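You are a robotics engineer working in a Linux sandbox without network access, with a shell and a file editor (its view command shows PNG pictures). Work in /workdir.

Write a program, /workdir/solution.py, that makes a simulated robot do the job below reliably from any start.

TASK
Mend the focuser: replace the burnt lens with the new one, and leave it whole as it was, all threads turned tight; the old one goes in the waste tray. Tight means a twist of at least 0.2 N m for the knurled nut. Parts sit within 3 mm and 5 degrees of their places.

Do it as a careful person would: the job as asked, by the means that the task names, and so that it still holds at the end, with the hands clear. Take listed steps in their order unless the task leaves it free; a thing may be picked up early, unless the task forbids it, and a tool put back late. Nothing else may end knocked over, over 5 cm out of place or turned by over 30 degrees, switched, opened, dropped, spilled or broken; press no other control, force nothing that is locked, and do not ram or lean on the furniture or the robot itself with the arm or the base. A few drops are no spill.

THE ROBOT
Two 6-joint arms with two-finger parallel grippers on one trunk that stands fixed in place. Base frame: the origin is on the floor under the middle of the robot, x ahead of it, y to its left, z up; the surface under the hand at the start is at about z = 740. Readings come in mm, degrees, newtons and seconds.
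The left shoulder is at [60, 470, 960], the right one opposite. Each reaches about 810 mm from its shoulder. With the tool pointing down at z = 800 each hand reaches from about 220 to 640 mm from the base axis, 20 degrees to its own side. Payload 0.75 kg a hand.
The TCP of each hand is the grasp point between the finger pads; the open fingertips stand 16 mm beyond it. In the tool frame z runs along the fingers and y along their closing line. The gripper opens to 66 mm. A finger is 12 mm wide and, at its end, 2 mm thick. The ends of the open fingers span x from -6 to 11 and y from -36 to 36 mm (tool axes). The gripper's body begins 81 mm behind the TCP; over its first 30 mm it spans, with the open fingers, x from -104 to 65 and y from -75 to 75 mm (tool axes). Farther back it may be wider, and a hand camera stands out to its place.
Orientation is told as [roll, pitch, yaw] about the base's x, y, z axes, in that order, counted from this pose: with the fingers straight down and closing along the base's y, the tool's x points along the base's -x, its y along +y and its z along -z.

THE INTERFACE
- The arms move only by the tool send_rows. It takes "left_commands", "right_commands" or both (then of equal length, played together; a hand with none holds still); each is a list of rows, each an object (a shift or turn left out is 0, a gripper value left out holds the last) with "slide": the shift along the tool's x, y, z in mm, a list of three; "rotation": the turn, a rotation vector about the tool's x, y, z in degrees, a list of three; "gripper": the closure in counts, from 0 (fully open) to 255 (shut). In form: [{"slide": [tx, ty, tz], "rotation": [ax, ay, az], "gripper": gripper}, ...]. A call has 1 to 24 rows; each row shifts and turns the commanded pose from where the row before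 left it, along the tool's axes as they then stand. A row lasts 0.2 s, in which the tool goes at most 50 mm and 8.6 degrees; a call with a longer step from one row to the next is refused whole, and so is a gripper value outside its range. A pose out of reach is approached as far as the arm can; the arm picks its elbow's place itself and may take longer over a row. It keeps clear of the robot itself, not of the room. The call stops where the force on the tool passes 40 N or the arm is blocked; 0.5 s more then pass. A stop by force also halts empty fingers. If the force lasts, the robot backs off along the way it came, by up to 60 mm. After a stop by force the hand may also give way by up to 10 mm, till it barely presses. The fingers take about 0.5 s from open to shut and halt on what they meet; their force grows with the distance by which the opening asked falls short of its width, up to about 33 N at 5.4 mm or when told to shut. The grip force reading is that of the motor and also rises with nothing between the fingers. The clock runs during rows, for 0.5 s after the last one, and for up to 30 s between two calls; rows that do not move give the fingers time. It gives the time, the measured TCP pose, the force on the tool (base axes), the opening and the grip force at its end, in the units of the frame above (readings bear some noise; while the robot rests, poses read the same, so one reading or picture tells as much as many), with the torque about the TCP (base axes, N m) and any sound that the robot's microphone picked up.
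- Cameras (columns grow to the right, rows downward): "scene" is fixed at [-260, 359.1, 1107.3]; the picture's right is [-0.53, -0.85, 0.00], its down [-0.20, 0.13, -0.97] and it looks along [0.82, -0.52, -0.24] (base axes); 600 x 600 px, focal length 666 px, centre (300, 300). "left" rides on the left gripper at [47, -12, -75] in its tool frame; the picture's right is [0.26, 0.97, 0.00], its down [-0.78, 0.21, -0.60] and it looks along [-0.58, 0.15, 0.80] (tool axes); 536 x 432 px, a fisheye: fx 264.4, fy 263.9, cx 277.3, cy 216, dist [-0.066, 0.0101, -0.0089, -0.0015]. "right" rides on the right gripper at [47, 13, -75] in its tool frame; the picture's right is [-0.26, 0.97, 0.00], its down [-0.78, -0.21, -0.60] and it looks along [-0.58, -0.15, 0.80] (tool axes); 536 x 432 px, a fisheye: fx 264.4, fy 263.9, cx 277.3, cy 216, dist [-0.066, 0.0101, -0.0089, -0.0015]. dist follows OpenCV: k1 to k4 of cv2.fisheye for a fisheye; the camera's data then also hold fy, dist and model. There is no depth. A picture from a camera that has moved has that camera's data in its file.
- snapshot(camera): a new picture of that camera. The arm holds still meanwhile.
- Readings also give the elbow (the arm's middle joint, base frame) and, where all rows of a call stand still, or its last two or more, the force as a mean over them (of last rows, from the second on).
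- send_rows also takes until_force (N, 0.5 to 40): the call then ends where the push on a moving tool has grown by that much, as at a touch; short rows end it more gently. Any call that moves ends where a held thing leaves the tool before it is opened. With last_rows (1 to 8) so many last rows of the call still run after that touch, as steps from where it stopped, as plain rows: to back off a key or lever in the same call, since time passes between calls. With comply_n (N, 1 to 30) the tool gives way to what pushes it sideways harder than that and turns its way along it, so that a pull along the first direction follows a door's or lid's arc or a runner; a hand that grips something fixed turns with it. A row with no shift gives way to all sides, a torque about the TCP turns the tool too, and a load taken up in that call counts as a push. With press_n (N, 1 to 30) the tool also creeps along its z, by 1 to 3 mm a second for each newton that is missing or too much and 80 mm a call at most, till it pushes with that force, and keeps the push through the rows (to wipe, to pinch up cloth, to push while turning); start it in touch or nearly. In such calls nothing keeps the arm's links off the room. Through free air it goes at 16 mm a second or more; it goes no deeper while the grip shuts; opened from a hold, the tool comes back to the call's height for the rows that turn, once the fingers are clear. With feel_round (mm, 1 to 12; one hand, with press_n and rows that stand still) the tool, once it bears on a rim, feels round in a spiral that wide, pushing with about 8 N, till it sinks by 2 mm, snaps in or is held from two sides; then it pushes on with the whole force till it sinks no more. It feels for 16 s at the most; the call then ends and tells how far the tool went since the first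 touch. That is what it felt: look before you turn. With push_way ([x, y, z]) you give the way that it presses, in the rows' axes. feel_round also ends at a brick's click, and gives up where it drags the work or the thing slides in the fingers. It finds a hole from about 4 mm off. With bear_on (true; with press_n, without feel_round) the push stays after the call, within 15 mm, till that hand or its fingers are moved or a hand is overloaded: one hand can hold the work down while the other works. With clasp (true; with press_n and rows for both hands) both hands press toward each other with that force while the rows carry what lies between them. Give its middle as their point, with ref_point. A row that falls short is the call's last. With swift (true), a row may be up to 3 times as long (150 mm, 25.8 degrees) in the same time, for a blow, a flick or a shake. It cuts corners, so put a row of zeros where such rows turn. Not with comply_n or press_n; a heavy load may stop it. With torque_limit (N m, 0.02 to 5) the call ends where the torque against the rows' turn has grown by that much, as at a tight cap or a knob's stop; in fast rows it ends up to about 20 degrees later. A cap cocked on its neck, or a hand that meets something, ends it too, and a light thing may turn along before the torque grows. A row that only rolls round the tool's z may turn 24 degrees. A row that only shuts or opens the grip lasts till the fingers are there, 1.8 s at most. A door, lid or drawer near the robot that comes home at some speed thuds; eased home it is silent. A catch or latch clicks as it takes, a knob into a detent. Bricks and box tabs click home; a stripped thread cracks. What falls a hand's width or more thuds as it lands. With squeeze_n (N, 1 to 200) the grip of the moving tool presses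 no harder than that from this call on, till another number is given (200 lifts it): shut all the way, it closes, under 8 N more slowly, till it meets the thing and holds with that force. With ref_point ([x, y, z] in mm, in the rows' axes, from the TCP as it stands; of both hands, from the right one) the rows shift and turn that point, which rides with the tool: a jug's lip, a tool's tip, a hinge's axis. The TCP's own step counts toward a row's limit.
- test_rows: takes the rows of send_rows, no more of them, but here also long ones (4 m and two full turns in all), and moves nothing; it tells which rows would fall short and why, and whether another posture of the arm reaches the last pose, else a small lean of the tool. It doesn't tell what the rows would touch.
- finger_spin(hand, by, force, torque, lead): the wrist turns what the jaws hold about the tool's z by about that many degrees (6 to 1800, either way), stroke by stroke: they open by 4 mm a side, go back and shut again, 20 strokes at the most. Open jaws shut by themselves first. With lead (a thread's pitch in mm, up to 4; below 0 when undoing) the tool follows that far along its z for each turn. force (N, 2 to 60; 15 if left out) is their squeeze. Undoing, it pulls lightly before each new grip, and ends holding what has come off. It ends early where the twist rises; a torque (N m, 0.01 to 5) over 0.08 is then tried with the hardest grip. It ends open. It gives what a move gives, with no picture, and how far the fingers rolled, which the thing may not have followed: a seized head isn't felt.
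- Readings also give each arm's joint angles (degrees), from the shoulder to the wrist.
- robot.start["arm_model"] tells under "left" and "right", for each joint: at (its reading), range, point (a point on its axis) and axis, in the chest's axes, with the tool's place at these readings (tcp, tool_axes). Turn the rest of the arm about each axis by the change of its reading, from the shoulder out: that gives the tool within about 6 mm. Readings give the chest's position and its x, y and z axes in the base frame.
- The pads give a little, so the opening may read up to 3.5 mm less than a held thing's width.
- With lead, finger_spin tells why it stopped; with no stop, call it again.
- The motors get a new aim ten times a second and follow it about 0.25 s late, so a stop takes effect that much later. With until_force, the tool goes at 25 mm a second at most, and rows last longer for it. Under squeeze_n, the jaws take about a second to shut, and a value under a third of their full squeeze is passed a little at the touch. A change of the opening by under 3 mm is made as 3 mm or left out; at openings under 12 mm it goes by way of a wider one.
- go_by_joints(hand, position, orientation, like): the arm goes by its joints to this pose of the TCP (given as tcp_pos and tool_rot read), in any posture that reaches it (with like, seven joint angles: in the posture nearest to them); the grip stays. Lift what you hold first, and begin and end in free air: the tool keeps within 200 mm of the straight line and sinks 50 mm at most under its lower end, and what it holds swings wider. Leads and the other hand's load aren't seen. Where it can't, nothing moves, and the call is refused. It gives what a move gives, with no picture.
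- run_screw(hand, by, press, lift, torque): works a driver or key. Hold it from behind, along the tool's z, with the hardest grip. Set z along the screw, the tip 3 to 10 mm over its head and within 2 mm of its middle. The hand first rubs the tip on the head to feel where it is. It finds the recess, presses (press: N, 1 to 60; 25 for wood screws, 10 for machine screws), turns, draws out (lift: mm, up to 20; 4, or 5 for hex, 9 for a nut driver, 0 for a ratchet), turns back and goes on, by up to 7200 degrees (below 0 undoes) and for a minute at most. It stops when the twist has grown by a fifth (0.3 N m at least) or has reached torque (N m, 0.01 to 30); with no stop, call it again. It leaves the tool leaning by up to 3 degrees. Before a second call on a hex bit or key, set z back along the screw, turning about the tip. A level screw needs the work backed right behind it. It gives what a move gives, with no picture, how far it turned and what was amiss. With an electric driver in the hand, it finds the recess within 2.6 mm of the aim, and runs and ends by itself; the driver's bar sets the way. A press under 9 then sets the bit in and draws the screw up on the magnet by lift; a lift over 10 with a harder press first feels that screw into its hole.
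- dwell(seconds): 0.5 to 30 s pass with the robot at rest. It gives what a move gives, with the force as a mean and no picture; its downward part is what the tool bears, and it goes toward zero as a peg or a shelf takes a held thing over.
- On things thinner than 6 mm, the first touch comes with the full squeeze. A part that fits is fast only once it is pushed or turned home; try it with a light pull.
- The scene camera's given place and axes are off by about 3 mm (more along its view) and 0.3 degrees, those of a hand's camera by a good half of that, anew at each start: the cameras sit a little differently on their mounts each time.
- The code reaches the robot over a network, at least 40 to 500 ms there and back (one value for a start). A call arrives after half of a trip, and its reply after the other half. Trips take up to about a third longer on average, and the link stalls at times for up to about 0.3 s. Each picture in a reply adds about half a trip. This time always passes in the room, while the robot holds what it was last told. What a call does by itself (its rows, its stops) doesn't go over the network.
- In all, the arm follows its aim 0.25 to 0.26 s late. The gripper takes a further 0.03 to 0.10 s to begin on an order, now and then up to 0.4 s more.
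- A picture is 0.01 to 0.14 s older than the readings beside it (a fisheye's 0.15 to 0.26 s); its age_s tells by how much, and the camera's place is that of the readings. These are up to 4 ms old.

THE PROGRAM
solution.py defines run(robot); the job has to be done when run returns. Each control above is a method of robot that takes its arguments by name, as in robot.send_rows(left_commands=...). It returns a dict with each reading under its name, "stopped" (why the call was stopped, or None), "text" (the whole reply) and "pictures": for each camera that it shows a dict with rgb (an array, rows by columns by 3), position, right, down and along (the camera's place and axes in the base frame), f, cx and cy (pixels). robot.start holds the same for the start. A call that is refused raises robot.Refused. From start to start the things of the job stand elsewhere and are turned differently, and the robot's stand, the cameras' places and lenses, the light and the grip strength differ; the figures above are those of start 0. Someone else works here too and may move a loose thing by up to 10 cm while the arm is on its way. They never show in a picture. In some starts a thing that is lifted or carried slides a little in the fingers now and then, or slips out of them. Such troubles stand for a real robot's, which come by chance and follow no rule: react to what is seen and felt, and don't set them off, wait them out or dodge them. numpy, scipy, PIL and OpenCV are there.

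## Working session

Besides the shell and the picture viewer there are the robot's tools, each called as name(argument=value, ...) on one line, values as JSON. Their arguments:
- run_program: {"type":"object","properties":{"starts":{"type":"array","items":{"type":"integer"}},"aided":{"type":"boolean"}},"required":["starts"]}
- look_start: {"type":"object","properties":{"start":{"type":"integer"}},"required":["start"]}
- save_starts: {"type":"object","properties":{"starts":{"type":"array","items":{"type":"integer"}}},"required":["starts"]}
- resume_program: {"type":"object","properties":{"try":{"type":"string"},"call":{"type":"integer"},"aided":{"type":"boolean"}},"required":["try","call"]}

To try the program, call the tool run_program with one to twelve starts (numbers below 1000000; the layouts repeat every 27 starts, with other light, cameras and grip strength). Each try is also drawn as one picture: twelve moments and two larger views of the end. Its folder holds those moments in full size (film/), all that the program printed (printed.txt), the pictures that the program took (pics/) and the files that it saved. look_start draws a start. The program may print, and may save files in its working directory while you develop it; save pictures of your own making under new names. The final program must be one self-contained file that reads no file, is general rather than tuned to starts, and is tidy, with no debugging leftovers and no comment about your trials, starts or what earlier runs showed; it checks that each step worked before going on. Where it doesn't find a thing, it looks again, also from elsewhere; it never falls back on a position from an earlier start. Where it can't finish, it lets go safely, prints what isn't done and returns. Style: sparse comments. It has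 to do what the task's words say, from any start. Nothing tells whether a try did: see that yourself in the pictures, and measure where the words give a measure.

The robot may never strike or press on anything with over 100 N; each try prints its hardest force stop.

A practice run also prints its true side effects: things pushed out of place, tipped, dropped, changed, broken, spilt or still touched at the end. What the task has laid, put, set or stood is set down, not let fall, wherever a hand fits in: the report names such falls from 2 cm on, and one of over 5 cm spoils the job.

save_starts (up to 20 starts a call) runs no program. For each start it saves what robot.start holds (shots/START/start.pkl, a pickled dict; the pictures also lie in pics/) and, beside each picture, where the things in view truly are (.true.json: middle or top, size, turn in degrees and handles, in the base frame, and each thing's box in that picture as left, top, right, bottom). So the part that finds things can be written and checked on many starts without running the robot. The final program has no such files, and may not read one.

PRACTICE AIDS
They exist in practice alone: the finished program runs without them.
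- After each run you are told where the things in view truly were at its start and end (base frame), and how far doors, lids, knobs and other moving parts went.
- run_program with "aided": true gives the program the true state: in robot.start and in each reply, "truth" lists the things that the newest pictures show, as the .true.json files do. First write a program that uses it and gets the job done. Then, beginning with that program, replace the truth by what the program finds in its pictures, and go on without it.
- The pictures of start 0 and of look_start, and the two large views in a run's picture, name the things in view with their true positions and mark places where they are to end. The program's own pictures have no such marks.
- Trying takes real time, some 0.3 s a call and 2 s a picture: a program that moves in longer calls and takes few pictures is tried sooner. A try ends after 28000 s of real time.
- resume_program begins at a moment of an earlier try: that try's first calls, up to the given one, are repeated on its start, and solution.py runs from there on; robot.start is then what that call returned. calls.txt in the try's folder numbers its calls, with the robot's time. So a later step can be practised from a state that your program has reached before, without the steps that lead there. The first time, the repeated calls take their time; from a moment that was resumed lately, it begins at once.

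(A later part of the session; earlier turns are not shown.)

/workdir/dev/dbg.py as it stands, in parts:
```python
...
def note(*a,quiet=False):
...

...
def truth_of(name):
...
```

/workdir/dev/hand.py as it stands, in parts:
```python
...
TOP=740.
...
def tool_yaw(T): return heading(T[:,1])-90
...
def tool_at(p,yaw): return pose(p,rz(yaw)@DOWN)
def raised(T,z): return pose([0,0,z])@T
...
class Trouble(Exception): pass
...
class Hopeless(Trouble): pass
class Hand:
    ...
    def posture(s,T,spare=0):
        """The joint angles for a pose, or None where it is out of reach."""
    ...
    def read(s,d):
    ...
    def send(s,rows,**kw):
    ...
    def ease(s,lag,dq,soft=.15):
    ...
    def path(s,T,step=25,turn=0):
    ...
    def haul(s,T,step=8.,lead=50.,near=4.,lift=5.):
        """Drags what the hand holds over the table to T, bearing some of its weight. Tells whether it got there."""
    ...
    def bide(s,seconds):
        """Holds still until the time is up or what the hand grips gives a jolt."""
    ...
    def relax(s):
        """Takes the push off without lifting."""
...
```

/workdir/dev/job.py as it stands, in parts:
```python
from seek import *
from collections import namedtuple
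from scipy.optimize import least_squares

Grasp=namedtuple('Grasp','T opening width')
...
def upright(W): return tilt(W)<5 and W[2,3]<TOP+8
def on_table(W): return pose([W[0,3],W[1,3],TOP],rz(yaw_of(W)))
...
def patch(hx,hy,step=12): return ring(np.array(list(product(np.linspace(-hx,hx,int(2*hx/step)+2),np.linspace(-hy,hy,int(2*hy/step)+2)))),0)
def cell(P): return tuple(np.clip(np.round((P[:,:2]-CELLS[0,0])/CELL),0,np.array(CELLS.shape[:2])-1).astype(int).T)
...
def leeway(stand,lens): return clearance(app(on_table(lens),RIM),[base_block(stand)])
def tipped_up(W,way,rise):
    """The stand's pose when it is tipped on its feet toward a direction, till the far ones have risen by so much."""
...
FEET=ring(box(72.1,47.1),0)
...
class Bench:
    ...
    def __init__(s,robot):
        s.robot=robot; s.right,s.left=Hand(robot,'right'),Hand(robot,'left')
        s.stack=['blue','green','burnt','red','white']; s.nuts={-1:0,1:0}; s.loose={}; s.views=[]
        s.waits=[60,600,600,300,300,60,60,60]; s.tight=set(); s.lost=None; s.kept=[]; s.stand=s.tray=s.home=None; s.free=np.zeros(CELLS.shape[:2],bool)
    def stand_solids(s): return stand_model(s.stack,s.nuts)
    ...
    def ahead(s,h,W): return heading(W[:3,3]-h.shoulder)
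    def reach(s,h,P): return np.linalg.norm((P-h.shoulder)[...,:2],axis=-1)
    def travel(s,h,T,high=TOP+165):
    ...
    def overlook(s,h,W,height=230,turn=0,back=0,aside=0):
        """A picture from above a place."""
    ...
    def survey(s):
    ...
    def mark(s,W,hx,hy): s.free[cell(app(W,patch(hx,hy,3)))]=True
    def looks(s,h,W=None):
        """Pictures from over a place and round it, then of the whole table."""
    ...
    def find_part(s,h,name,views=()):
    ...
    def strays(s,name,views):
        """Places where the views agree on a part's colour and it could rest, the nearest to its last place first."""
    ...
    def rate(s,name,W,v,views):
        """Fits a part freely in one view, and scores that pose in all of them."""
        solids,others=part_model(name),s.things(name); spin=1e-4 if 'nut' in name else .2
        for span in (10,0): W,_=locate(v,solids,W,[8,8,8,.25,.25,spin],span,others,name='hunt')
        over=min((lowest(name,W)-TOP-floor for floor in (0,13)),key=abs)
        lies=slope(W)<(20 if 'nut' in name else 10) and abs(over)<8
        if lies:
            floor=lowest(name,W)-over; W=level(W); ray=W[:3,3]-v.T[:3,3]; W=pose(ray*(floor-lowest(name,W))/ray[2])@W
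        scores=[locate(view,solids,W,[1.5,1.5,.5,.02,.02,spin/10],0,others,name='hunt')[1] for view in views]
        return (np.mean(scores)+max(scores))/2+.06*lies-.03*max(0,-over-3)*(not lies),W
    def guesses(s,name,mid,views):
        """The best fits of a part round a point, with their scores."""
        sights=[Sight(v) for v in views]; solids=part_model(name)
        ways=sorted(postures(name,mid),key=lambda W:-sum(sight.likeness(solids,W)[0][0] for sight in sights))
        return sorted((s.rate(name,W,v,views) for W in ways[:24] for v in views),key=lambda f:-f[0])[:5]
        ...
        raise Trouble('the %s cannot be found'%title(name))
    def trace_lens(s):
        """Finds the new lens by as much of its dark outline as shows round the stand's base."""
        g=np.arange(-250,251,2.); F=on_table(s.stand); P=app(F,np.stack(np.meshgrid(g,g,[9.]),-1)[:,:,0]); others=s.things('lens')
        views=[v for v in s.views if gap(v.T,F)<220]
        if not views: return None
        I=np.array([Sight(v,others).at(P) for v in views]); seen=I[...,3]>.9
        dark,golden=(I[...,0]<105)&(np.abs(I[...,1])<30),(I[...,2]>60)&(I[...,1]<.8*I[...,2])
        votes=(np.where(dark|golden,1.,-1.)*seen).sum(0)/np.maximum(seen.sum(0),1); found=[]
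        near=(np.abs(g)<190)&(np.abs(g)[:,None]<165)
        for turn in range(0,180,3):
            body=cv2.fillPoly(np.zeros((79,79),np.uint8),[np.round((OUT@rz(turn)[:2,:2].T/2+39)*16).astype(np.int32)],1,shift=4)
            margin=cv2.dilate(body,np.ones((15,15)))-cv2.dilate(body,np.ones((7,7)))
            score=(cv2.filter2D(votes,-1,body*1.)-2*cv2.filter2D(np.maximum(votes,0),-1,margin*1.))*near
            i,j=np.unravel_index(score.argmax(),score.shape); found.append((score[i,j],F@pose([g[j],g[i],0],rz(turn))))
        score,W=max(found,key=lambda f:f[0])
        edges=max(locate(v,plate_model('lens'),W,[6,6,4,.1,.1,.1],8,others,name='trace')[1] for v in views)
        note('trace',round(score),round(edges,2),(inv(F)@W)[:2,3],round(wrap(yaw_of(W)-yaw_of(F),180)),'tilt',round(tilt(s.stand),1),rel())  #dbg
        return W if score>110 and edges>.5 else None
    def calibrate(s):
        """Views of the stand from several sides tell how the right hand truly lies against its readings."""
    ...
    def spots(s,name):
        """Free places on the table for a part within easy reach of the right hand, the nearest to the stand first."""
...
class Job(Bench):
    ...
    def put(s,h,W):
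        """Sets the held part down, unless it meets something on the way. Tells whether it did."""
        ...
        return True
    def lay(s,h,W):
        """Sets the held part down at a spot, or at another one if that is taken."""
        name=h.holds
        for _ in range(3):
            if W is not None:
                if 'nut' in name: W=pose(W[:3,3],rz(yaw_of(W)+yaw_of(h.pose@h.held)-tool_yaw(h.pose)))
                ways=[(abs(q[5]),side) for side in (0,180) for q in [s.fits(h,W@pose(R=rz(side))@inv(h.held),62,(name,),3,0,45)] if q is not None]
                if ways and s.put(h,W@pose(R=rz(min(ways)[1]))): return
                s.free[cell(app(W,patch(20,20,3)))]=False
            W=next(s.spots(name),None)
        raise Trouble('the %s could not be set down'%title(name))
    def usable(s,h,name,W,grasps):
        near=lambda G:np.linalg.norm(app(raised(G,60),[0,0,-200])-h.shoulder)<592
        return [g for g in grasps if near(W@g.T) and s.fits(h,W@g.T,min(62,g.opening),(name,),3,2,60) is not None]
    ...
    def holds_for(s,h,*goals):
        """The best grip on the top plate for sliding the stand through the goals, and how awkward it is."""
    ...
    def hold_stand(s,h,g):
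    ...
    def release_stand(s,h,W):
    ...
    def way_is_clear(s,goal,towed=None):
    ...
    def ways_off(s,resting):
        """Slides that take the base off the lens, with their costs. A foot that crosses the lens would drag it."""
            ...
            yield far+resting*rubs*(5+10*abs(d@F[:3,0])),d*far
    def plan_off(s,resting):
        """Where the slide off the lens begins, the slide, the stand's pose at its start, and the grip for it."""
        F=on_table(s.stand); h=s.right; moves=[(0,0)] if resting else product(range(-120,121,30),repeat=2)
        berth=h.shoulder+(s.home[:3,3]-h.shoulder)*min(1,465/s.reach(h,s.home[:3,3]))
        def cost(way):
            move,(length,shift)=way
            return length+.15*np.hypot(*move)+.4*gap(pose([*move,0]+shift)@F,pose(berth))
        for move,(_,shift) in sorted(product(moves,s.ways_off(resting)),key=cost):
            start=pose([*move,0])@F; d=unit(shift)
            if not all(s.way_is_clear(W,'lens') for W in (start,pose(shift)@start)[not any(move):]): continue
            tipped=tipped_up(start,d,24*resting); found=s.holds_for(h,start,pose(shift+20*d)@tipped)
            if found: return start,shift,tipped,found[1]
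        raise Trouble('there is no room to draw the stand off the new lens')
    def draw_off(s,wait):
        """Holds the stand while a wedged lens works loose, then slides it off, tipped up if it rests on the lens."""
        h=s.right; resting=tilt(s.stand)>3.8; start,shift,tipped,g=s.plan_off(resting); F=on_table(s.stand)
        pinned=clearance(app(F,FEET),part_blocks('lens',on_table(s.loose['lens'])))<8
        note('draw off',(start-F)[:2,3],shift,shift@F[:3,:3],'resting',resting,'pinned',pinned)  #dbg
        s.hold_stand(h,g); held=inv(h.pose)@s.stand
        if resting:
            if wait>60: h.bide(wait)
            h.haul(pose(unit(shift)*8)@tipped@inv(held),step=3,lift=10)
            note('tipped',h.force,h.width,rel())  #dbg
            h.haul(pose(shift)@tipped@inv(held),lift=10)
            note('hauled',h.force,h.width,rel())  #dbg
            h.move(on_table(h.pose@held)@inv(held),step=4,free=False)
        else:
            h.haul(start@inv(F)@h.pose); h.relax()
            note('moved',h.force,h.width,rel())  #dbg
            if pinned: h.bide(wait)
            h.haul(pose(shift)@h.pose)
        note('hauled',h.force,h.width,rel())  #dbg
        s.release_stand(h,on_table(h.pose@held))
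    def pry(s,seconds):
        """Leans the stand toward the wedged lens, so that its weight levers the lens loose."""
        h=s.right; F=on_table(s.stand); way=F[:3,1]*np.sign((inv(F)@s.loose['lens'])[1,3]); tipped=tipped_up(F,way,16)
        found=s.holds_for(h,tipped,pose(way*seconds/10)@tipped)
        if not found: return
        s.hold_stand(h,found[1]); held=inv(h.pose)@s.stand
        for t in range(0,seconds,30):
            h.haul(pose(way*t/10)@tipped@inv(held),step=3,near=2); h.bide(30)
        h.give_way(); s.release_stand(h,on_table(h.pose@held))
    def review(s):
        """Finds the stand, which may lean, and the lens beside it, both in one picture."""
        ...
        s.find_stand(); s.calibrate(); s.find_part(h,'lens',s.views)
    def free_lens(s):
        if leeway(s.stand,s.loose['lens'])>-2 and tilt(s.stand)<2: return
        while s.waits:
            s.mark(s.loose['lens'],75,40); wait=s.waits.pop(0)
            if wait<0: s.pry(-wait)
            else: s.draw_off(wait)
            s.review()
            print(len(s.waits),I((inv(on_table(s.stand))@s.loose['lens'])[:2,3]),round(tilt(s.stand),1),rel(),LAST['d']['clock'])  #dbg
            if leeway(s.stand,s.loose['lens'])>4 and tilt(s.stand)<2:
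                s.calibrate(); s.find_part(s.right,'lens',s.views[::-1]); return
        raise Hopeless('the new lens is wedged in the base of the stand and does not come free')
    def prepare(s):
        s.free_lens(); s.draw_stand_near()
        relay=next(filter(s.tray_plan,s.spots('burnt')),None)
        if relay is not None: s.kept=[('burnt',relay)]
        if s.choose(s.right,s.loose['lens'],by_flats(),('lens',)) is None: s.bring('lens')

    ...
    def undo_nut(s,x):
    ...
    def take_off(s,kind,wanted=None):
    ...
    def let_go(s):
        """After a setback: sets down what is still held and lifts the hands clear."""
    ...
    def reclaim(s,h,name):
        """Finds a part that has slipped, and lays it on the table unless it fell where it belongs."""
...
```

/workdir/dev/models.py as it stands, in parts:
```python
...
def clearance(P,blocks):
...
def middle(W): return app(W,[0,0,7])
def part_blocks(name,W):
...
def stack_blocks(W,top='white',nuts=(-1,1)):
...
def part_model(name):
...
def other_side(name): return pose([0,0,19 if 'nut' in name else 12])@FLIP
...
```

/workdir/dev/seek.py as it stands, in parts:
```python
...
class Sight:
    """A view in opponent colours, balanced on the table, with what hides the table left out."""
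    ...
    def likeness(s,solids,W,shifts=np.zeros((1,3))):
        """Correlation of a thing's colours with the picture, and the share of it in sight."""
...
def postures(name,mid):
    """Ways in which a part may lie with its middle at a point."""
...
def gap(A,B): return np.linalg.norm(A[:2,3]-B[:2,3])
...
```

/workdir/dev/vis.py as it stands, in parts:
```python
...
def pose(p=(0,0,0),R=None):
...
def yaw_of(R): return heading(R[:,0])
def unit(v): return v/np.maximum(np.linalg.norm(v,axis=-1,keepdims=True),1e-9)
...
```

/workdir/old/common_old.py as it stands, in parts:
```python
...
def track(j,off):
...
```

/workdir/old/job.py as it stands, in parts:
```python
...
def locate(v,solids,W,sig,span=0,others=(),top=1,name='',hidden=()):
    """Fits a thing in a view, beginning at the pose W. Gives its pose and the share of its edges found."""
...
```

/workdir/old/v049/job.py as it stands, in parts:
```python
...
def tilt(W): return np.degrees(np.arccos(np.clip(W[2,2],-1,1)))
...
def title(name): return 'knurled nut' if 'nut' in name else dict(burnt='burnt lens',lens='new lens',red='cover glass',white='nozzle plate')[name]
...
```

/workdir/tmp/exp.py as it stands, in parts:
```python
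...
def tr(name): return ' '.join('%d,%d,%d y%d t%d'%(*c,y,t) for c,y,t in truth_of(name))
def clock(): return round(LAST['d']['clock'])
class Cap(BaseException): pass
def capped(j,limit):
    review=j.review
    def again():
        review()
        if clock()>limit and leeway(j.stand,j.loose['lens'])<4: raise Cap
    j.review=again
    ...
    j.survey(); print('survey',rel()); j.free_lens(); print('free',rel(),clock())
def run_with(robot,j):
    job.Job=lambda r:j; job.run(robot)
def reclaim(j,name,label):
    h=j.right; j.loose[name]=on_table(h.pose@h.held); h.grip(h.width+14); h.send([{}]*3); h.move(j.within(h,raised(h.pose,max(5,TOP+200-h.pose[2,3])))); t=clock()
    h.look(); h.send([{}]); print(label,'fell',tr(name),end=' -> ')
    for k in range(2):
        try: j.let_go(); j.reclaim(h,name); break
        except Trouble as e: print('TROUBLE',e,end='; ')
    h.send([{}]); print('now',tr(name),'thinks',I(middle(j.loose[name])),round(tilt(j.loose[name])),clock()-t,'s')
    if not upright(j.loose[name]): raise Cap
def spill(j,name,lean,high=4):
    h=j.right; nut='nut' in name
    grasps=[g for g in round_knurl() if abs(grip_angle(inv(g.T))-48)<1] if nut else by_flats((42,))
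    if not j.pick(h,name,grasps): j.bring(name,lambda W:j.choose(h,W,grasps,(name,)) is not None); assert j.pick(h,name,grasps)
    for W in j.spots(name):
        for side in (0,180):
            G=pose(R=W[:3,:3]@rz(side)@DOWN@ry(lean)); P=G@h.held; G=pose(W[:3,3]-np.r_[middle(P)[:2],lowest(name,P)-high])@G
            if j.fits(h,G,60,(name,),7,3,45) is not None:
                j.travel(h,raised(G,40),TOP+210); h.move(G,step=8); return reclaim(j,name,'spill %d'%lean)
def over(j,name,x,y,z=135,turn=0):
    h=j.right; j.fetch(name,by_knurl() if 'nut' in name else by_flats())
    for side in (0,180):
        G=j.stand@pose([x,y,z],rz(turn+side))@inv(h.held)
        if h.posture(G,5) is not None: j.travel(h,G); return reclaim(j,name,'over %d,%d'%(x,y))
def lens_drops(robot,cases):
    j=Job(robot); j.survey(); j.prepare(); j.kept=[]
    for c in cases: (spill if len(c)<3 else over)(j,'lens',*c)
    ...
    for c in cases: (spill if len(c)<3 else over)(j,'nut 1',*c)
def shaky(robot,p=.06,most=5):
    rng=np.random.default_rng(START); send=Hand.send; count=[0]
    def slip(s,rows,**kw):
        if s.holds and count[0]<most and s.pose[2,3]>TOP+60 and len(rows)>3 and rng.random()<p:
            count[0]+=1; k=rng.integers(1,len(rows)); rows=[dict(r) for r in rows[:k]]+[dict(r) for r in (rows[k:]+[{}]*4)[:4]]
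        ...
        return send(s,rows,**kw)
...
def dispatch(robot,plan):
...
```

```bash
cd /workdir; python3 - <<'E'
p='dev/job.py'; s=open(p).read()
a=s.index('    def guesses('); b=s.index('    def trace_lens(')
s=s[:a]+'''    def guesses(s,name,views):
        """Fits of a part wherever its colour shows, with their scores."""
        sights=[Sight(v) for v in views]; solids=part_model(name)
        for mid in s.strays(name,views):
            ways=sorted(postures(name,mid),key=lambda W:-sum(sight.likeness(solids,W)[0][0] for sight in sights))
            for W,v in product(ways[:24],views): yield s.rate(name,W,v,views)
    def hunt(s,h,name):
        """Finds a part that may lie any way up, and on anything."""
        views=[]; sure=.8 if 'nut' in name else .55
        for v in s.looks(h,s.loose.get(name,s.stand)):
            views=views[-2:]+[v]
            found=sorted(s.guesses(name,views),key=lambda f:-f[0])[:5] if len(views)>2 else []
            note('hunt',name,' | '.join('%.2f %d,%d,%d t%d'%(f,*middle(W),tilt(W)) for f,W in found))  #dbg
            if not found or found[0][0]<sure-.15: continue
            W=found[0][1]; high=clearance(middle(W)[None],stack_blocks(on_table(s.stand)))<130
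            close=s.overlook(h,W,max(W[2,3]-TOP+70,165 if high else 95),back=20)
            fits=[s.rate(name,W@side,close,views+[close]) for _,W in found for side in (np.eye(4),other_side(name))]
            score,W=max(fits,key=lambda f:f[0])
            note('hunted',name,round(score,2),middle(W),round(tilt(W)),round(yaw_of(W)),truth_of(name))  #dbg
            if score>sure: s.loose[name]=W; return
        raise Trouble('the %s cannot be found'%title(name))
'''+s[b:]
s=s.replace("""        scores=[locate(view,solids,W,[1.5,1.5,.5,.02,.02,spin/10],0,others,name='hunt')[1] for view in views]
        return (np.mean(scores)+max(scores))/2""","""        scores=sorted(locate(view,solids,W,[1.5,1.5,.5,.02,.02,spin/10],0,others,name='hunt')[1] for view in views)
        return (np.mean(scores[len(views)//4:])+scores[-1])/2""")

a=s.index('    def lay('); b=s.index('    def usable(')
s=s[:a]+'''    def lay(s,h,spot):
        """Sets the held part down at a spot, or at another one if that is taken or out of reach."""
        name=h.holds; nut='nut' in name
        def way(W):
            if nut: W=pose(W[:3,3],rz(yaw_of(W)+yaw_of(h.pose@h.held)-tool_yaw(h.pose)))
            ways=[W@pose(R=rz(side)) for side in range(0,360,60 if nut else 180)]
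            rolls=[(abs(q[5]),i) for i,W in enumerate(ways) for q in [s.fits(h,W@inv(h.held),62,(name,),3,0,45)] if q is not None]
            return ways[min(rolls)[1]] if rolls else None
        for attempt in range(3):
            places=chain([spot] if spot is not None and not attempt else [],s.spots(name))
            W=next((W for W in map(way,places) if W is not None),None)
            if W is None: break
            if s.put(h,W): return
            s.free[cell(app(W,patch(20,20,3)))]=False
        raise Trouble('the %s could not be set down'%title(name))
'''+s[b:]
s=s.replace("from collections import namedtuple\n","from collections import namedtuple\nfrom itertools import chain\n")

a=s.index('    def plan_off('); b=s.index('    def pry(')
s=s[:a]+'''    def plan_off(s,resting):
        """Where the slide off the lens begins, the slide, the stand's pose at its start, and the grip for it."""
        F=on_table(s.stand); h=s.right
        berth=h.shoulder+(s.home[:3,3]-h.shoulder)*min(1,465/s.reach(h,s.home[:3,3]))
        def cost(way):
            move,(length,shift)=way; astray=gap(pose([*move,0]+shift)@F,pose(berth))
            return length+(.15+resting)*np.hypot(*move)+.4*astray+3*max(0,astray-120)
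        for move,(_,shift) in sorted(product(product(range(-120,121,30),repeat=2),s.ways_off(resting)),key=cost):
            start=pose([*move,0])@F; d=unit(shift)
            if not all(s.way_is_clear(W,'lens') for W in (start,pose(shift)@start)[not any(move):]): continue
            tipped=tipped_up(start,d,24*resting); found=s.holds_for(h,start,pose(shift+20*d)@tipped)
            if found: return start,shift,tipped,found[1]
        raise Trouble('there is no room to draw the stand off the new lens')
    def draw_off(s):
        """Slides the stand off the lens: tipped up if it rests on it, else after a wedged lens has had time to ease."""
        h=s.right; resting=tilt(s.stand)>3.8; start,shift,tipped,g=s.plan_off(resting); F=on_table(s.stand)
        pinned=clearance(app(F,FEET),part_blocks('lens',on_table(s.loose['lens'])))<8
        note('draw off',(start-F)[:2,3],shift,shift@F[:3,:3],'resting',resting,'pinned',pinned)  #dbg
        s.hold_stand(h,g); held=inv(h.pose)@s.stand; h.haul(start@inv(F)@h.pose)
        if resting:
            h.haul(pose(unit(shift)*8)@tipped@inv(held),step=3,lift=10)
            note('tipped',h.force,h.width,rel())  #dbg
            h.haul(pose(shift)@tipped@inv(held),lift=10)
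            note('hauled',h.force,h.width,rel())  #dbg
            h.move(on_table(h.pose@held)@inv(held),step=4,free=False)
        else:
            h.relax()
            note('moved',h.force,h.width,rel())  #dbg
            if pinned: h.bide(60)
            h.haul(pose(shift)@h.pose)
        note('hauled',h.force,h.width,rel())  #dbg
        s.release_stand(h,on_table(h.pose@held))
'''+s[b:]
a=s.index('    def free_lens('); b=s.index('    def prepare(')
s=s[:a]+'''    def free_lens(s):
        """Frees the new lens where it lies under the stand's base, for as long as it keeps giving way."""
        room=lambda:leeway(s.stand,s.loose['lens']); track=[]
        if room()>-2 and tilt(s.stand)<2: return
        for turn in range(24):
            s.mark(s.loose['lens'],75,40); track.append(inv(on_table(s.stand))@s.loose['lens'])
            if turn>4 and gap(track[-1],track[-5])<7: break
            if turn%2 and room()<-8: s.pry(150)
            else: s.draw_off()
            s.review()
            print(turn,I((inv(on_table(s.stand))@s.loose['lens'])[:2,3]),round(room()),round(tilt(s.stand),1),rel(),LAST['d']['clock'],flush=True)  #dbg
            if room()>4:
                s.calibrate(); s.find_part(s.right,'lens',s.views[::-1])
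                if room()>0 and tilt(s.stand)<2: return
        raise Hopeless('the new lens is wedged in the base of the stand and does not come free')
'''+s[b:]
s=s.replace("s.waits=[60,600,600,300,300,60,60,60]; ","")
open(p,'w').write(s)
E
grep -n "waits\|stroke" dev/job.py tmp/exp.py; grep -E "^[0-9/]+ (draw off|moved|hauled|tipped|dwelt|calibrated|TROUBLE)" runs/049_start9/notes.txt | cut -c1-170 | head -14; grep -vE "see hunt|lower" runs/050_start22/notes.txt | tail -8 | cut -c1-170
```

```text
dev/job.py:613:        for stroke in range(16):
dev/job.py:618:            note('nut lift',stroke,h.pose[:3,3]-P[:3,3],h.force,h.width)  #dbg
dev/job.py:649:        for stroke in range(18):
tmp/exp.py:13:def wedge(robot,waits,limit=900,whole=False):
tmp/exp.py:14:    j=Job(robot); j.waits=list(waits); capped(j,limit)
25/11 calibrated [ 1.76  0.2  -2.11 -0.2  -0.05] [  0.38 467.28 -45.42 740.  ] [0. 0.] 42.1 4.7
25/11 draw off [-120. -120.] [40.84 36.84  0.  ] [55. -0.  0.] resting False pinned True
58/13 moved [ 6.4  7.6 -3.6] 47.3 [S 349,-160 y-137 t0 L 102,-16 z3 y37 t5]
58/13 dwelt [S 349,-160 y-137 t0 L 104,-14 z9 y46 t12] [-0.5 -0.5  0.4] [ 0.28 -0.15  0.22] [  5.5   6.7 -10.3] 47.3 []
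58/13 dwelt [S 349,-161 y-137 t0 L 104,-15 z9 y46 t12] [-0.2 -0.2  0. ] [-0.07  0.07 -0.1 ] [  4.3   6.8 -10.9] 47.3 []
66/13 hauled [-16.5 -15.9  -6.2] 47.3 [S 388,-125 y-137 t0 L 134,-14 z7 y36 t8]
76/15 draw off [-30. -30.] [18.22 17.12  0.  ] [25. -0.  0.] resting False pinned False
95/17 moved [ 2.5  3.2 -7.1] 47.3 [S 362,-152 y-138 t0 L 127,-9 z7 y46 t9]
99/17 hauled [-15.9 -15.3  -7.8] 47.3 [S 378,-137 y-138 t0 L 147,-9 z0 y46 t0]
116/22 calibrated [ 1.69  0.31 -2.86  0.05  0.04] [   0.34  380.52 -139.2   740.  ] [-0.  0.] 41.9 7.7
847/113 hauled right [-19.4 -20.1  -4.5] 47.3
143/29     see held 0.87 [ 315.53 -120.33  786.54] -59.1 tilt [-0.62  1.05] moved [ 1.13 -0.58 -0.71]
148/29 put nut 1 [-0.11 -0.35 -0.24] [-2.2 -2.3  9.4]
156/30     see nut 1 0.74 [ 313.04 -127.43  739.48] 53.9 tilt [-0.05  0.1 ] moved [-2.06 -7.81 -0.52]
156/30     like 0.77
158/31     see nut 1 0.8 [ 313.06 -126.06  739.69] 53.9 tilt [-0.19  0.29] moved [0.02 1.38 0.21]
158/31     like 0.69
168/31 picked nut 1 [ 0.16  1.04 -2.42] 23.4
170/32     see held 0.93 [ 312.41 -129.5   767.52] 53.7 tilt [0.15 2.51] moved [-0.16 -1.39 -0.49]
```

```bash
cd /workdir; python3 - <<'E'
p='dev/job.py'; s=open(p).read()
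s=s.replace("""        pinned=clearance(app(F,FEET),part_blocks('lens',on_table(s.loose['lens'])))<8
        note('draw off'""","""        pinned=s.pinned()
        note('draw off'""")
s=s.replace("    def draw_off(s):","""    def pinned(s): return clearance(app(on_table(s.stand),FEET),part_blocks('lens',on_table(s.loose['lens'])))<8
    def draw_off(s):""")
s=s.replace("if turn%2 and room()<-8: s.pry(150)","if turn%2 and s.pinned(): s.pry(150)")
s=s.replace("for stroke in range(16):","for _ in range(16):").replace("note('nut lift',stroke,","note('nut lift',").replace("for stroke in range(18):","for _ in range(18):")
open(p,'w').write(s)
p='tmp/exp.py'; s=open(p).read()
a=s.index('def capped'); b=s.index('def run_with')
s=s[:a]+s[b:]
s=s.replace("""    for k in range(2):
        try: j.let_go(); j.reclaim(h,name); break
        except Trouble as e: print('TROUBLE',e,end='; ')
    h.send([{}]); print('now',tr(name),'thinks',I(middle(j.loose[name])),round(tilt(j.loose[name])),clock()-t,'s')
    if not upright(j.loose[name]): raise Cap""","""    for k in range(3):
        try: j.let_go(); j.reclaim(h,name); break
        except Trouble as e: print('TROUBLE',e,end='; '); note('TROUBLE',e)
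    else: raise Cap
    if name not in j.loose: print('seated',tr(name)); j.take_off(name); return
    h.send([{}]); print('now',tr(name),'thinks',I(middle(j.loose[name])),round(tilt(j.loose[name])),clock()-t,'s',flush=True)""")
s=s.replace("j.travel(h,raised(G,40),TOP+210); h.move(G,step=8); return","j.travel(h,raised(G,40),TOP+130); h.move(G,step=8); return")
s=s.replace("if h.posture(G,5) is not None: j.travel(h,G); return reclaim(j,name,'over %d,%d'%(x,y))","if h.posture(G,5) is not None: j.travel(h,G); return reclaim(j,name,'over %d,%d,%d'%(x,y,turn))\n    j.let_go()")
s=s.replace("G=j.stand@pose([x,y,z],rz(turn+side))@inv(h.held)","G=j.stand@pose([x,y,z],rz(turn+side))@inv(h.held)\n        if 'nut' in name: G=tool_at(G[:3,3],j.ahead(h,G))")
a=s.index('def lens_drops'); b=s.index('def shaky')
s=s[:a]+'''def drops(robot,name,cases,limit=520):
    j=Job(robot); j.survey(); j.prepare(); j.kept=[]
    if name!='lens': j.undo_nut(1)
    if name in ('white','red','burnt'):
        j.undo_nut(-1)
        for kind in ('white','red','burnt'):
            j.take_off(kind)
            if kind==name: break
    for c in cases:
        if clock()>limit: break
        note('CASE',c)
        try: (spill if len(c)<3 else over)(j,name,*c)
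        except Trouble as e: print('case',c,'not staged:',e); j.let_go()
'''+s[b:]
open(p,'w').write(s)
E
cat > solution.py <<'E'
import sys;sys.path[:0]=['/workdir/dev','/workdir/tmp']
from exp import *
D=lambda name,cases,limit=520:(lambda r:drops(r,name,cases,limit))
plan={23:D('lens',[(0,75,135),(0,0,135),(60,10,135,40),(0,45,135)]),
 4:D('lens',[(0,30,150),(0,55,150,30),(90,0,150,80),(70,)]),
 20:D('lens',[(20,-40,150,90),(95,20,150),(0,-20,150,20)]),
 22:D('nut 1',[(0,25,150),(0,61,150),(8,3,150),(60,5,150)]),
 7:D('nut 1',[(60,2,150),(0,40,150),(25,8,150),(46,0,135)]),
 10:D('nut 1',[(42,),(70,20),(86,0,150),(0,-26,150)]),
 12:D('nut 1',[(46,2,140),(0,-62,150),(-6,-3,150),(20,22,150)]),
 26:D('white',[(0,70,150),(0,0,125),(0,20,150),(70,)],620),
 6:D('white',[(70,),(10,-30,150,40),(0,-50,150)],620),
 14:D('red',[(0,0,125),(0,30,150),(70,),(4,4,130,10)],640),
 13:D('red',[(70,),(0,10,150,60),(0,-70,150)],640)}
def run(robot): dispatch(robot,plan)
E
python3 -c "
import sys;sys.path[:0]=['dev','tmp'];import exp"
```

```text
(no output)
```

run_program(starts=[23,4,20,22,7,10,12,26,6,14,13], aided=true)

```text
start 23: the program ran to its end; ended at 528 s after 242 calls; force stops 0; side effects: none; picture: runs/051_start23/film.png
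truly, at the start (base frame, mm): service stand middle [463.0, -232.0, 797.0], turned -74.0 degrees; collimator middle [463.0, -232.0, 766.0], turned -74.0 degrees; spacer block middle [463.0, -232.0, 785.0], turned -74.0 degrees; lens middle [584.0, -411.0, 748.0], turned -86.0 degrees; cover glass middle [463.0, -232.0, 820.0], turned -74.0 degrees; nozzle plate middle [463.0, -232.0, 843.0], turned -74.0 degrees; knurled nut middle [451.0, -188.0, 847.0], turned -74.0 degrees; knurled nut middle [476.0, -277.0, 847.0], turned -74.0 degrees; burnt lens middle [463.0, -232.0, 804.0], turned -74.0 degrees; waste tray top [510.0, 180.0, 744.0], turned -90.0 degrees; waste tray middle [510.0, 180.0, 755.0], turned -90.0 degrees; cylinder barrel middle [245.0, 240.0, 765.0], turned -81.0 degrees
truly, at the end (base frame, mm): service stand middle [463.0, -232.0, 797.0], turned -74.0 degrees; collimator middle [463.0, -232.0, 766.0], turned -74.0 degrees; spacer block middle [463.0, -232.0, 785.0], turned -74.0 degrees; lens middle [329.0, -278.0, 748.0], turned -82.0 degrees; cover glass middle [463.0, -232.0, 820.0], turned -74.0 degrees; nozzle plate middle [463.0, -232.0, 843.0], turned -74.0 degrees; knurled nut middle [451.0, -188.0, 847.0], turned -74.0 degrees; knurled nut middle [476.0, -277.0, 847.0], turned -74.0 degrees; burnt lens middle [463.0, -232.0, 804.0], turned -74.0 degrees; waste tray top [510.0, 180.0, 744.0], turned -90.0 degrees; cylinder barrel middle [245.0, 240.0, 765.0], turned -81.0 degrees; waste tray middle [510.0, 180.0, 755.0], turned -90.0 degrees
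over 0,75,0 fell 389,-254,756 y-81 t18 -> TROUBLE the new lens cannot be gripped where it lies; TROUBLE the new lens cannot be gripped where it lies; now 347,-274,748 y-84 t0 thinks [ 345 -270  747] 0 210 s
over 0,0,0 fell 465,-233,867 y-74 t0 -> now 347,-270,748 y-84 t0 thinks [ 348 -267  747] 0 83 s
over 60,10,40 fell 305,-98,748 y166 t0 -> now 305,-98,748 y166 t0 thinks [301 -94 747] 0 50 s
over 0,45,0 fell 329,-278,748 y-82 t0 -> now 329,-278,748 y-82 t0 thinks [ 329 -275  747] 0 51 s
wall 01:23 788

start 4: the program ran to its end; ended at 430 s after 236 calls; force stops 0; side effects: lh lens is still touched; picture: runs/051_start4/film.png
truly, at the start (base frame, mm): service stand middle [468.0, -157.0, 797.0], turned -120.0 degrees; collimator middle [468.0, -157.0, 766.0], turned -120.0 degrees; spacer block middle [468.0, -157.0, 785.0], turned -120.0 degrees; lens middle [438.0, -326.0, 748.0], turned -88.0 degrees; cover glass middle [468.0, -157.0, 820.0], turned -120.0 degrees; nozzle plate middle [468.0, -157.0, 843.0], turned -120.0 degrees; knurled nut middle [491.0, -117.0, 847.0], turned -120.0 degrees; knurled nut middle [445.0, -197.0, 847.0], turned -120.0 degrees; burnt lens middle [468.0, -157.0, 804.0], turned -120.0 degrees; waste tray top [510.0, 180.0, 744.0], turned -90.0 degrees; cylinder barrel middle [245.0, 240.0, 765.0], turned -81.0 degrees; waste tray middle [510.0, 180.0, 755.0], turned -90.0 degrees
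truly, at the end (base frame, mm): service stand middle [468.0, -157.0, 797.0], turned -120.0 degrees; collimator middle [468.0, -157.0, 766.0], turned -120.0 degrees; spacer block middle [468.0, -157.0, 785.0], turned -120.0 degrees; lens middle [335.0, -155.0, 777.0], turned 80.0 degrees; cover glass middle [468.0, -157.0, 820.0], turned -120.0 degrees; nozzle plate middle [468.0, -157.0, 843.0], turned -120.0 degrees; knurled nut middle [491.0, -117.0, 847.0], turned -120.0 degrees; knurled nut middle [445.0, -197.0, 847.0], turned -120.0 degrees; burnt lens middle [468.0, -157.0, 804.0], turned -120.0 degrees; waste tray top [510.0, 180.0, 744.0], turned -90.0 degrees; cylinder barrel middle [245.0, 240.0, 765.0], turned -81.0 degrees; waste tray middle [510.0, 180.0, 755.0], turned -90.0 degrees; leaflet middle [766.0, -104.0, 873.0], turned -73.0 degrees
over 0,30,0 fell 367,-92,748 y-130 t0 -> now 367,-92,748 y-130 t0 thinks [365 -88 747] 0 46 s
over 0,55,30 fell  -> now 331,-116,748 y72 t0 thinks [ 329 -111  747] 0 220 s
wall 01:23 581

start 20: the program ran to its end; ended at 365 s after 114 calls; force stops 0; side effects: none; picture: runs/051_start20/film.png
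truly, at the start (base frame, mm): service stand middle [403.0, -197.0, 797.0], turned -30.0 degrees; collimator middle [403.0, -197.0, 766.0], turned -30.0 degrees; spacer block middle [403.0, -197.0, 785.0], turned -30.0 degrees; lens middle [606.0, -332.0, 748.0], turned -74.0 degrees; cover glass middle [403.0, -197.0, 820.0], turned -30.0 degrees; nozzle plate middle [403.0, -197.0, 843.0], turned -30.0 degrees; knurled nut middle [363.0, -174.0, 847.0], turned -30.0 degrees; knurled nut middle [443.0, -220.0, 847.0], turned -30.0 degrees; burnt lens middle [403.0, -197.0, 804.0], turned -30.0 degrees; waste tray top [510.0, 180.0, 744.0], turned -90.0 degrees; cylinder barrel middle [245.0, 240.0, 765.0], turned -81.0 degrees; waste tray middle [510.0, 180.0, 755.0], turned -90.0 degrees
truly, at the end (base frame, mm): 
over 20,-40,90 fell 449,-132,757 y103 t12 -> TROUBLE there is no room to turn the new lens over; TROUBLE there is no room to turn the new lens over; TROUBLE there is no room to turn the new lens over; CAP
wall 01:23 1036

start 22: the program ran to its end; ended at 356 s after 213 calls; force stops 0; side effects: none; picture: runs/051_start22/film.png
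truly, at the start (base frame, mm): service stand middle [450.0, -100.0, 797.0], turned -90.0 degrees; collimator middle [450.0, -99.0, 766.0], turned -90.0 degrees; spacer block middle [450.0, -99.0, 785.0], turned -90.0 degrees; lens middle [512.0, -298.0, 748.0], turned -62.0 degrees; cover glass middle [450.0, -99.0, 820.0], turned -90.0 degrees; nozzle plate middle [450.0, -99.0, 843.0], turned -90.0 degrees; knurled nut middle [450.0, -54.0, 847.0], turned -90.0 degrees; knurled nut middle [450.0, -146.0, 847.0], turned -90.0 degrees; burnt lens middle [450.0, -99.0, 804.0], turned -90.0 degrees; waste tray top [510.0, 280.0, 744.0], turned -90.0 degrees; cylinder barrel middle [245.0, 340.0, 765.0], turned -81.0 degrees; waste tray middle [510.0, 280.0, 755.0], turned -90.0 degrees
truly, at the end (base frame, mm): service stand middle [437.0, -116.0, 797.0], turned -89.0 degrees; collimator middle [437.0, -116.0, 766.0], turned -89.0 degrees; spacer block middle [437.0, -116.0, 785.0], turned -89.0 degrees; lens middle [512.0, -298.0, 748.0], turned -62.0 degrees; cover glass middle [437.0, -116.0, 820.0], turned -89.0 degrees; nozzle plate middle [437.0, -116.0, 843.0], turned -89.0 degrees; knurled nut middle [399.0, -117.0, 763.0], turned 36.0 degrees; knurled nut middle [438.0, -162.0, 847.0], turned -89.0 degrees; burnt lens middle [437.0, -116.0, 804.0], turned -89.0 degrees; waste tray top [510.0, 280.0, 744.0], turned -90.0 degrees; cylinder barrel middle [245.0, 340.0, 765.0], turned -81.0 degrees; waste tray middle [510.0, 280.0, 755.0], turned -90.0 degrees; leaflet middle [770.0, 137.0, 873.0], turned -80.0 degrees
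over 0,25,0 fell 399,-117,763 y36 t167 438,-162,847 y-89 t0 -> TROUBLE the knurled nut cannot be gripped where it lies; TROUBLE the knurled nut cannot be gripped where it lies; TROUBLE the knurled nut cannot be gripped where it lies; CAP
wall 01:23 547

start 7: the program ran to its end; ended at 265 s after 189 calls; force stops 0; side effects: lh nut0 on the floor; picture: runs/051_start7/film.png
truly, at the start (base frame, mm): service stand middle [484.0, -212.0, 797.0], turned -39.0 degrees; collimator middle [484.0, -212.0, 766.0], turned -39.0 degrees; spacer block middle [484.0, -212.0, 785.0], turned -39.0 degrees; lens middle [623.0, -283.0, 748.0], turned -72.0 degrees; cover glass middle [484.0, -212.0, 820.0], turned -39.0 degrees; nozzle plate middle [484.0, -212.0, 843.0], turned -39.0 degrees; knurled nut middle [448.0, -183.0, 847.0], turned -39.0 degrees; knurled nut middle [520.0, -241.0, 847.0], turned -39.0 degrees; burnt lens middle [484.0, -212.0, 804.0], turned -39.0 degrees; waste tray top [510.0, 180.0, 744.0], turned -90.0 degrees; waste tray middle [510.0, 180.0, 755.0], turned -90.0 degrees; cylinder barrel middle [245.0, 240.0, 765.0], turned -81.0 degrees
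truly, at the end (base frame, mm): service stand middle [484.0, -212.0, 797.0], turned -39.0 degrees; collimator middle [484.0, -212.0, 766.0], turned -39.0 degrees; spacer block middle [484.0, -212.0, 785.0], turned -39.0 degrees; lens middle [623.0, -283.0, 748.0], turned -72.0 degrees; cover glass middle [484.0, -212.0, 820.0], turned -39.0 degrees; nozzle plate middle [484.0, -212.0, 843.0], turned -39.0 degrees; knurled nut middle [520.0, -241.0, 847.0], turned -39.0 degrees; burnt lens middle [484.0, -212.0, 804.0], turned -39.0 degrees; waste tray top [510.0, 180.0, 744.0], turned -90.0 degrees; cylinder barrel middle [245.0, 240.0, 765.0], turned -81.0 degrees; waste tray middle [510.0, 180.0, 755.0], turned -90.0 degrees; leaflet middle [838.0, -130.0, 873.0], turned -93.0 degrees
over 60,2,0 fell 576,-762,156 y-60 t107 520,-241,847 y-39 t0 -> TROUBLE the knurled nut cannot be found; TROUBLE the knurled nut cannot be found; TROUBLE the knurled nut cannot be found; CAP
wall 01:23 311

start 10: the program ran to its end; ended at 422 s after 216 calls; force stops 0; side effects: none; picture: runs/051_start10/film.png
truly, at the start (base frame, mm): service stand middle [486.0, -269.0, 797.0], turned -153.0 degrees; collimator middle [486.0, -268.0, 766.0], turned -153.0 degrees; spacer block middle [486.0, -268.0, 785.0], turned -153.0 degrees; lens middle [376.0, -443.0, 748.0], turned 44.0 degrees; cover glass middle [486.0, -269.0, 820.0], turned -153.0 degrees; nozzle plate middle [486.0, -269.0, 843.0], turned -153.0 degrees; knurled nut middle [527.0, -248.0, 847.0], turned -153.0 degrees; knurled nut middle [445.0, -290.0, 847.0], turned -153.0 degrees; burnt lens middle [486.0, -268.0, 804.0], turned -153.0 degrees; waste tray top [510.0, 130.0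, 744.0], turned -90.0 degrees; cylinder barrel middle [245.0, 190.0, 765.0], turned -81.0 degrees; waste tray middle [510.0, 130.0, 755.0], turned -90.0 degrees; leaflet middle [707.0, -231.0, 873.0], turned -92.0 degrees
truly, at the end (base frame, mm): service stand middle [486.0, -268.0, 797.0], turned -153.0 degrees; collimator middle [486.0, -268.0, 766.0], turned -153.0 degrees; spacer block middle [486.0, -268.0, 785.0], turned -153.0 degrees; lens middle [376.0, -443.0, 748.0], turned 44.0 degrees; cover glass middle [486.0, -268.0, 820.0], turned -153.0 degrees; nozzle plate middle [486.0, -268.0, 843.0], turned -153.0 degrees; knurled nut middle [368.0, -189.0, 752.0], turned 124.0 degrees; knurled nut middle [445.0, -289.0, 847.0], turned -153.0 degrees; burnt lens middle [486.0, -268.0, 804.0], turned -153.0 degrees; waste tray top [510.0, 130.0, 744.0], turned -90.0 degrees; leaflet middle [707.0, -231.0, 873.0], turned -92.0 degrees; cylinder barrel middle [245.0, 190.0, 765.0], turned -81.0 degrees; waste tray middle [510.0, 130.0, 755.0], turned -90.0 degrees
spill 42 fell 368,-189,752 y124 t90 445,-289,847 y-153 t0 -> TROUBLE the knurled nut cannot be found; TROUBLE the knurled nut cannot be found; TROUBLE the knurled nut cannot be found; CAP
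wall 01:23 698

start 12: the program ran to its end; ended at 549 s after 194 calls; force stops 0; side effects: none; picture: runs/051_start12/film.png
truly, at the start (base frame, mm): service stand middle [377.0, -162.0, 797.0], turned -27.0 degrees; collimator middle [377.0, -162.0, 766.0], turned -27.0 degrees; spacer block middle [377.0, -162.0, 785.0], turned -27.0 degrees; lens middle [597.0, -252.0, 748.0], turned -70.0 degrees; cover glass middle [377.0, -162.0, 820.0], turned -27.0 degrees; nozzle plate middle [377.0, -162.0, 843.0], turned -27.0 degrees; knurled nut middle [336.0, -141.0, 847.0], turned -27.0 degrees; knurled nut middle [418.0, -183.0, 847.0], turned -27.0 degrees; burnt lens middle [377.0, -162.0, 804.0], turned -27.0 degrees; waste tray top [564.0, 84.0, 744.0], turned 154.0 degrees; waste tray middle [564.0, 84.0, 755.0], turned 154.0 degrees; cylinder barrel middle [295.0, 290.0, 765.0], turned -81.0 degrees
truly, at the end (base frame, mm): service stand middle [377.0, -162.0, 797.0], turned -27.0 degrees; collimator middle [377.0, -162.0, 766.0], turned -27.0 degrees; spacer block middle [377.0, -162.0, 785.0], turned -27.0 degrees; lens middle [597.0, -252.0, 748.0], turned -70.0 degrees; cover glass middle [377.0, -162.0, 820.0], turned -27.0 degrees; nozzle plate middle [377.0, -162.0, 843.0], turned -27.0 degrees; knurled nut middle [326.0, -168.0, 767.0], turned -6.0 degrees; knurled nut middle [418.0, -183.0, 847.0], turned -27.0 degrees; burnt lens middle [377.0, -162.0, 804.0], turned -27.0 degrees; cylinder barrel middle [295.0, 290.0, 765.0], turned -81.0 degrees; waste tray middle [564.0, 84.0, 755.0], turned 154.0 degrees; leaflet middle [795.0, 38.0, 873.0], turned -88.0 degrees
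over 46,2,0 fell 326,-168,767 y-6 t125 418,-183,847 y-27 t0 -> TROUBLE the knurled nut cannot be found; TROUBLE the knurled nut cannot be found; TROUBLE the knurled nut cannot be found; CAP
wall 01:23 914

start 26: the program ran to its end; ended at 410 s after 279 calls; force stops 0; side effects: none; picture: runs/051_start26/film.png
truly, at the start (base frame, mm): service stand middle [373.0, -84.0, 797.0], turned -15.0 degrees; collimator middle [373.0, -84.0, 766.0], turned -15.0 degrees; spacer block middle [373.0, -84.0, 785.0], turned -15.0 degrees; lens middle [499.0, -144.0, 748.0], turned -56.0 degrees; cover glass middle [373.0, -84.0, 820.0], turned -15.0 degrees; nozzle plate middle [373.0, -84.0, 843.0], turned -15.0 degrees; knurled nut middle [329.0, -72.0, 847.0], turned -15.0 degrees; knurled nut middle [418.0, -96.0, 847.0], turned -15.0 degrees; burnt lens middle [373.0, -84.0, 804.0], turned -15.0 degrees; waste tray top [492.0, 181.0, 744.0], turned 40.0 degrees; waste tray middle [492.0, 181.0, 755.0], turned 40.0 degrees; cylinder barrel middle [245.0, 390.0, 765.0], turned -81.0 degrees; leaflet middle [754.0, 158.0, 873.0], turned -89.0 degrees
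truly, at the end (base frame, mm): service stand middle [344.0, -162.0, 797.0], turned -16.0 degrees; collimator middle [344.0, -162.0, 766.0], turned -16.0 degrees; spacer block middle [344.0, -162.0, 785.0], turned -16.0 degrees; lens middle [499.0, -144.0, 748.0], turned -56.0 degrees; cover glass middle [344.0, -162.0, 820.0], turned -16.0 degrees; nozzle plate middle [344.0, -162.0, 843.0], turned -16.0 degrees; knurled nut middle [344.0, -60.0, 747.0], turned -143.0 degrees; knurled nut middle [344.0, -286.0, 747.0], turned -157.0 degrees; burnt lens middle [344.0, -162.0, 804.0], turned -16.0 degrees; waste tray top [492.0, 181.0, 744.0], turned 40.0 degrees; cylinder barrel middle [245.0, 390.0, 765.0], turned -81.0 degrees; waste tray middle [492.0, 181.0, 755.0], turned 40.0 degrees
TROUBLE the nozzle plate slipped out of the fingers
wall 01:23 534

start 6: the program ran to its end; ended at 779 s after 415 calls; force stops 0; side effects: none; picture: runs/051_start6/film.png
truly, at the start (base frame, mm): service stand middle [529.0, -147.0, 797.0], turned -133.0 degrees; collimator middle [529.0, -147.0, 766.0], turned -133.0 degrees; spacer block middle [529.0, -147.0, 785.0], turned -133.0 degrees; lens middle [514.0, -348.0, 748.0], turned -88.0 degrees; cover glass middle [529.0, -147.0, 820.0], turned -133.0 degrees; nozzle plate middle [529.0, -147.0, 843.0], turned -133.0 degrees; knurled nut middle [561.0, -114.0, 847.0], turned -133.0 degrees; knurled nut middle [498.0, -181.0, 847.0], turned -133.0 degrees; burnt lens middle [529.0, -147.0, 804.0], turned -133.0 degrees; waste tray top [510.0, 180.0, 744.0], turned -90.0 degrees; cylinder barrel middle [245.0, 240.0, 765.0], turned -81.0 degrees; waste tray middle [510.0, 180.0, 755.0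], turned -90.0 degrees
truly, at the end (base frame, mm): service stand middle [474.0, -177.0, 797.0], turned -134.0 degrees; collimator middle [474.0, -177.0, 766.0], turned -134.0 degrees; spacer block middle [474.0, -177.0, 785.0], turned -134.0 degrees; lens middle [514.0, -348.0, 748.0], turned -88.0 degrees; cover glass middle [474.0, -177.0, 820.0], turned -134.0 degrees; nozzle plate middle [422.0, -364.0, 755.0], turned 107.0 degrees; knurled nut middle [372.0, -102.0, 747.0], turned 106.0 degrees; knurled nut middle [341.0, -147.0, 747.0], turned 113.0 degrees; burnt lens middle [474.0, -177.0, 804.0], turned -134.0 degrees; waste tray top [510.0, 180.0, 744.0], turned -90.0 degrees; cylinder barrel middle [245.0, 240.0, 765.0], turned -81.0 degrees; leaflet middle [770.0, -168.0, 873.0], turned -88.0 degrees; waste tray middle [510.0, 180.0, 755.0], turned -90.0 degrees
spill 70 fell 314,-258,754 y116 t138 -> now 422,-364,755 y107 t0 thinks [ 423 -365  747] 0 290 s
wall 01:23 1090

start 14: the program ran to its end; ended at 993 s after 570 calls; force stops 1, the hardest at 43 N; side effects: none; picture: runs/051_start14/film.png
truly, at the start (base frame, mm): service stand middle [490.0, -66.0, 797.0], turned -96.0 degrees; collimator middle [490.0, -66.0, 766.0], turned -96.0 degrees; spacer block middle [490.0, -66.0, 785.0], turned -96.0 degrees; lens middle [536.0, -308.0, 748.0], turned -106.0 degrees; cover glass middle [490.0, -66.0, 820.0], turned -96.0 degrees; nozzle plate middle [490.0, -66.0, 843.0], turned -96.0 degrees; knurled nut middle [495.0, -20.0, 847.0], turned -96.0 degrees; knurled nut middle [485.0, -112.0, 847.0], turned -96.0 degrees; burnt lens middle [490.0, -66.0, 804.0], turned -96.0 degrees; waste tray top [610.0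, 230.0, 744.0], turned -90.0 degrees; cylinder barrel middle [345.0, 290.0, 765.0], turned -81.0 degrees; waste tray middle [610.0, 230.0, 755.0], turned -90.0 degrees
truly, at the end (base frame, mm): service stand middle [433.0, -117.0, 797.0], turned -99.0 degrees; collimator middle [433.0, -117.0, 766.0], turned -99.0 degrees; spacer block middle [433.0, -118.0, 785.0], turned -99.0 degrees; lens middle [536.0, -308.0, 748.0], turned -106.0 degrees; cover glass middle [417.0, -292.0, 748.0], turned -37.0 degrees; nozzle plate middle [315.0, -207.0, 755.0], turned -77.0 degrees; knurled nut middle [311.0, -118.0, 747.0], turned 145.0 degrees; knurled nut middle [312.0, -55.0, 747.0], turned 150.0 degrees; burnt lens middle [433.0, -117.0, 804.0], turned -99.0 degrees; waste tray top [610.0, 230.0, 744.0], turned -90.0 degrees; cylinder barrel middle [345.0, 290.0, 765.0], turned -81.0 degrees
over 0,0,0 fell 433,-118,820 y-99 t0 -> seated 433,-118,820 y-99 t0
over 0,30,0 fell 356,-86,752 y-87 t165 -> now 417,-292,748 y-37 t0 thinks [ 416 -294  747] 0 372 s
wall 01:23 1235

start 13: the program ran to its end; ended at 784 s after 495 calls; force stops 0; side effects: none; picture: runs/051_start13/film.png
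truly, at the start (base frame, mm): service stand middle [505.0, -114.0, 797.0], turned -111.0 degrees; collimator middle [505.0, -113.0, 766.0], turned -111.0 degrees; spacer block middle [505.0, -113.0, 785.0], turned -111.0 degrees; lens middle [391.0, -155.0, 748.0], turned -79.0 degrees; cover glass middle [505.0, -113.0, 820.0], turned -111.0 degrees; nozzle plate middle [505.0, -113.0, 843.0], turned -111.0 degrees; knurled nut middle [522.0, -71.0, 847.0], turned -111.0 degrees; knurled nut middle [489.0, -157.0, 847.0], turned -111.0 degrees; burnt lens middle [505.0, -113.0, 804.0], turned -111.0 degrees; waste tray top [455.0, 162.0, 744.0], turned -80.0 degrees; waste tray middle [455.0, 162.0, 755.0], turned -80.0 degrees; cylinder barrel middle [245.0, 390.0, 765.0], turned -81.0 degrees
truly, at the end (base frame, mm): service stand middle [497.0, -210.0, 797.0], turned -109.0 degrees; collimator middle [497.0, -210.0, 766.0], turned -109.0 degrees; spacer block middle [497.0, -210.0, 785.0], turned -109.0 degrees; lens middle [386.0, -155.0, 748.0], turned -83.0 degrees; cover glass middle [583.0, -252.0, 748.0], turned 85.0 degrees; nozzle plate middle [527.0, -362.0, 755.0], turned 163.0 degrees; knurled nut middle [434.0, -332.0, 747.0], turned 105.0 degrees; knurled nut middle [360.0, -230.0, 747.0], turned 138.0 degrees; burnt lens middle [497.0, -210.0, 804.0], turned -109.0 degrees; waste tray top [455.0, 162.0, 744.0], turned -80.0 degrees; cylinder barrel middle [245.0, 390.0, 765.0], turned -81.0 degrees; leaflet middle [808.0, 21.0, 873.0], turned -86.0 degrees; waste tray middle [455.0, 162.0, 755.0], turned -80.0 degrees
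spill 70 fell 370,-376,748 y-97 t180 -> now 364,-317,748 y85 t0 thinks [ 365 -315  747] 0 120 s
case (0, 10, 150, 60) not staged: the cover glass slipped out of the fingers
over 0,-70,0 fell 583,-252,748 y85 t0 -> TROUBLE there is no room to turn the cover glass over; now 583,-252,748 y85 t0 thinks [ 584 -249  747] 0 114 s
wall 01:23 1038
```

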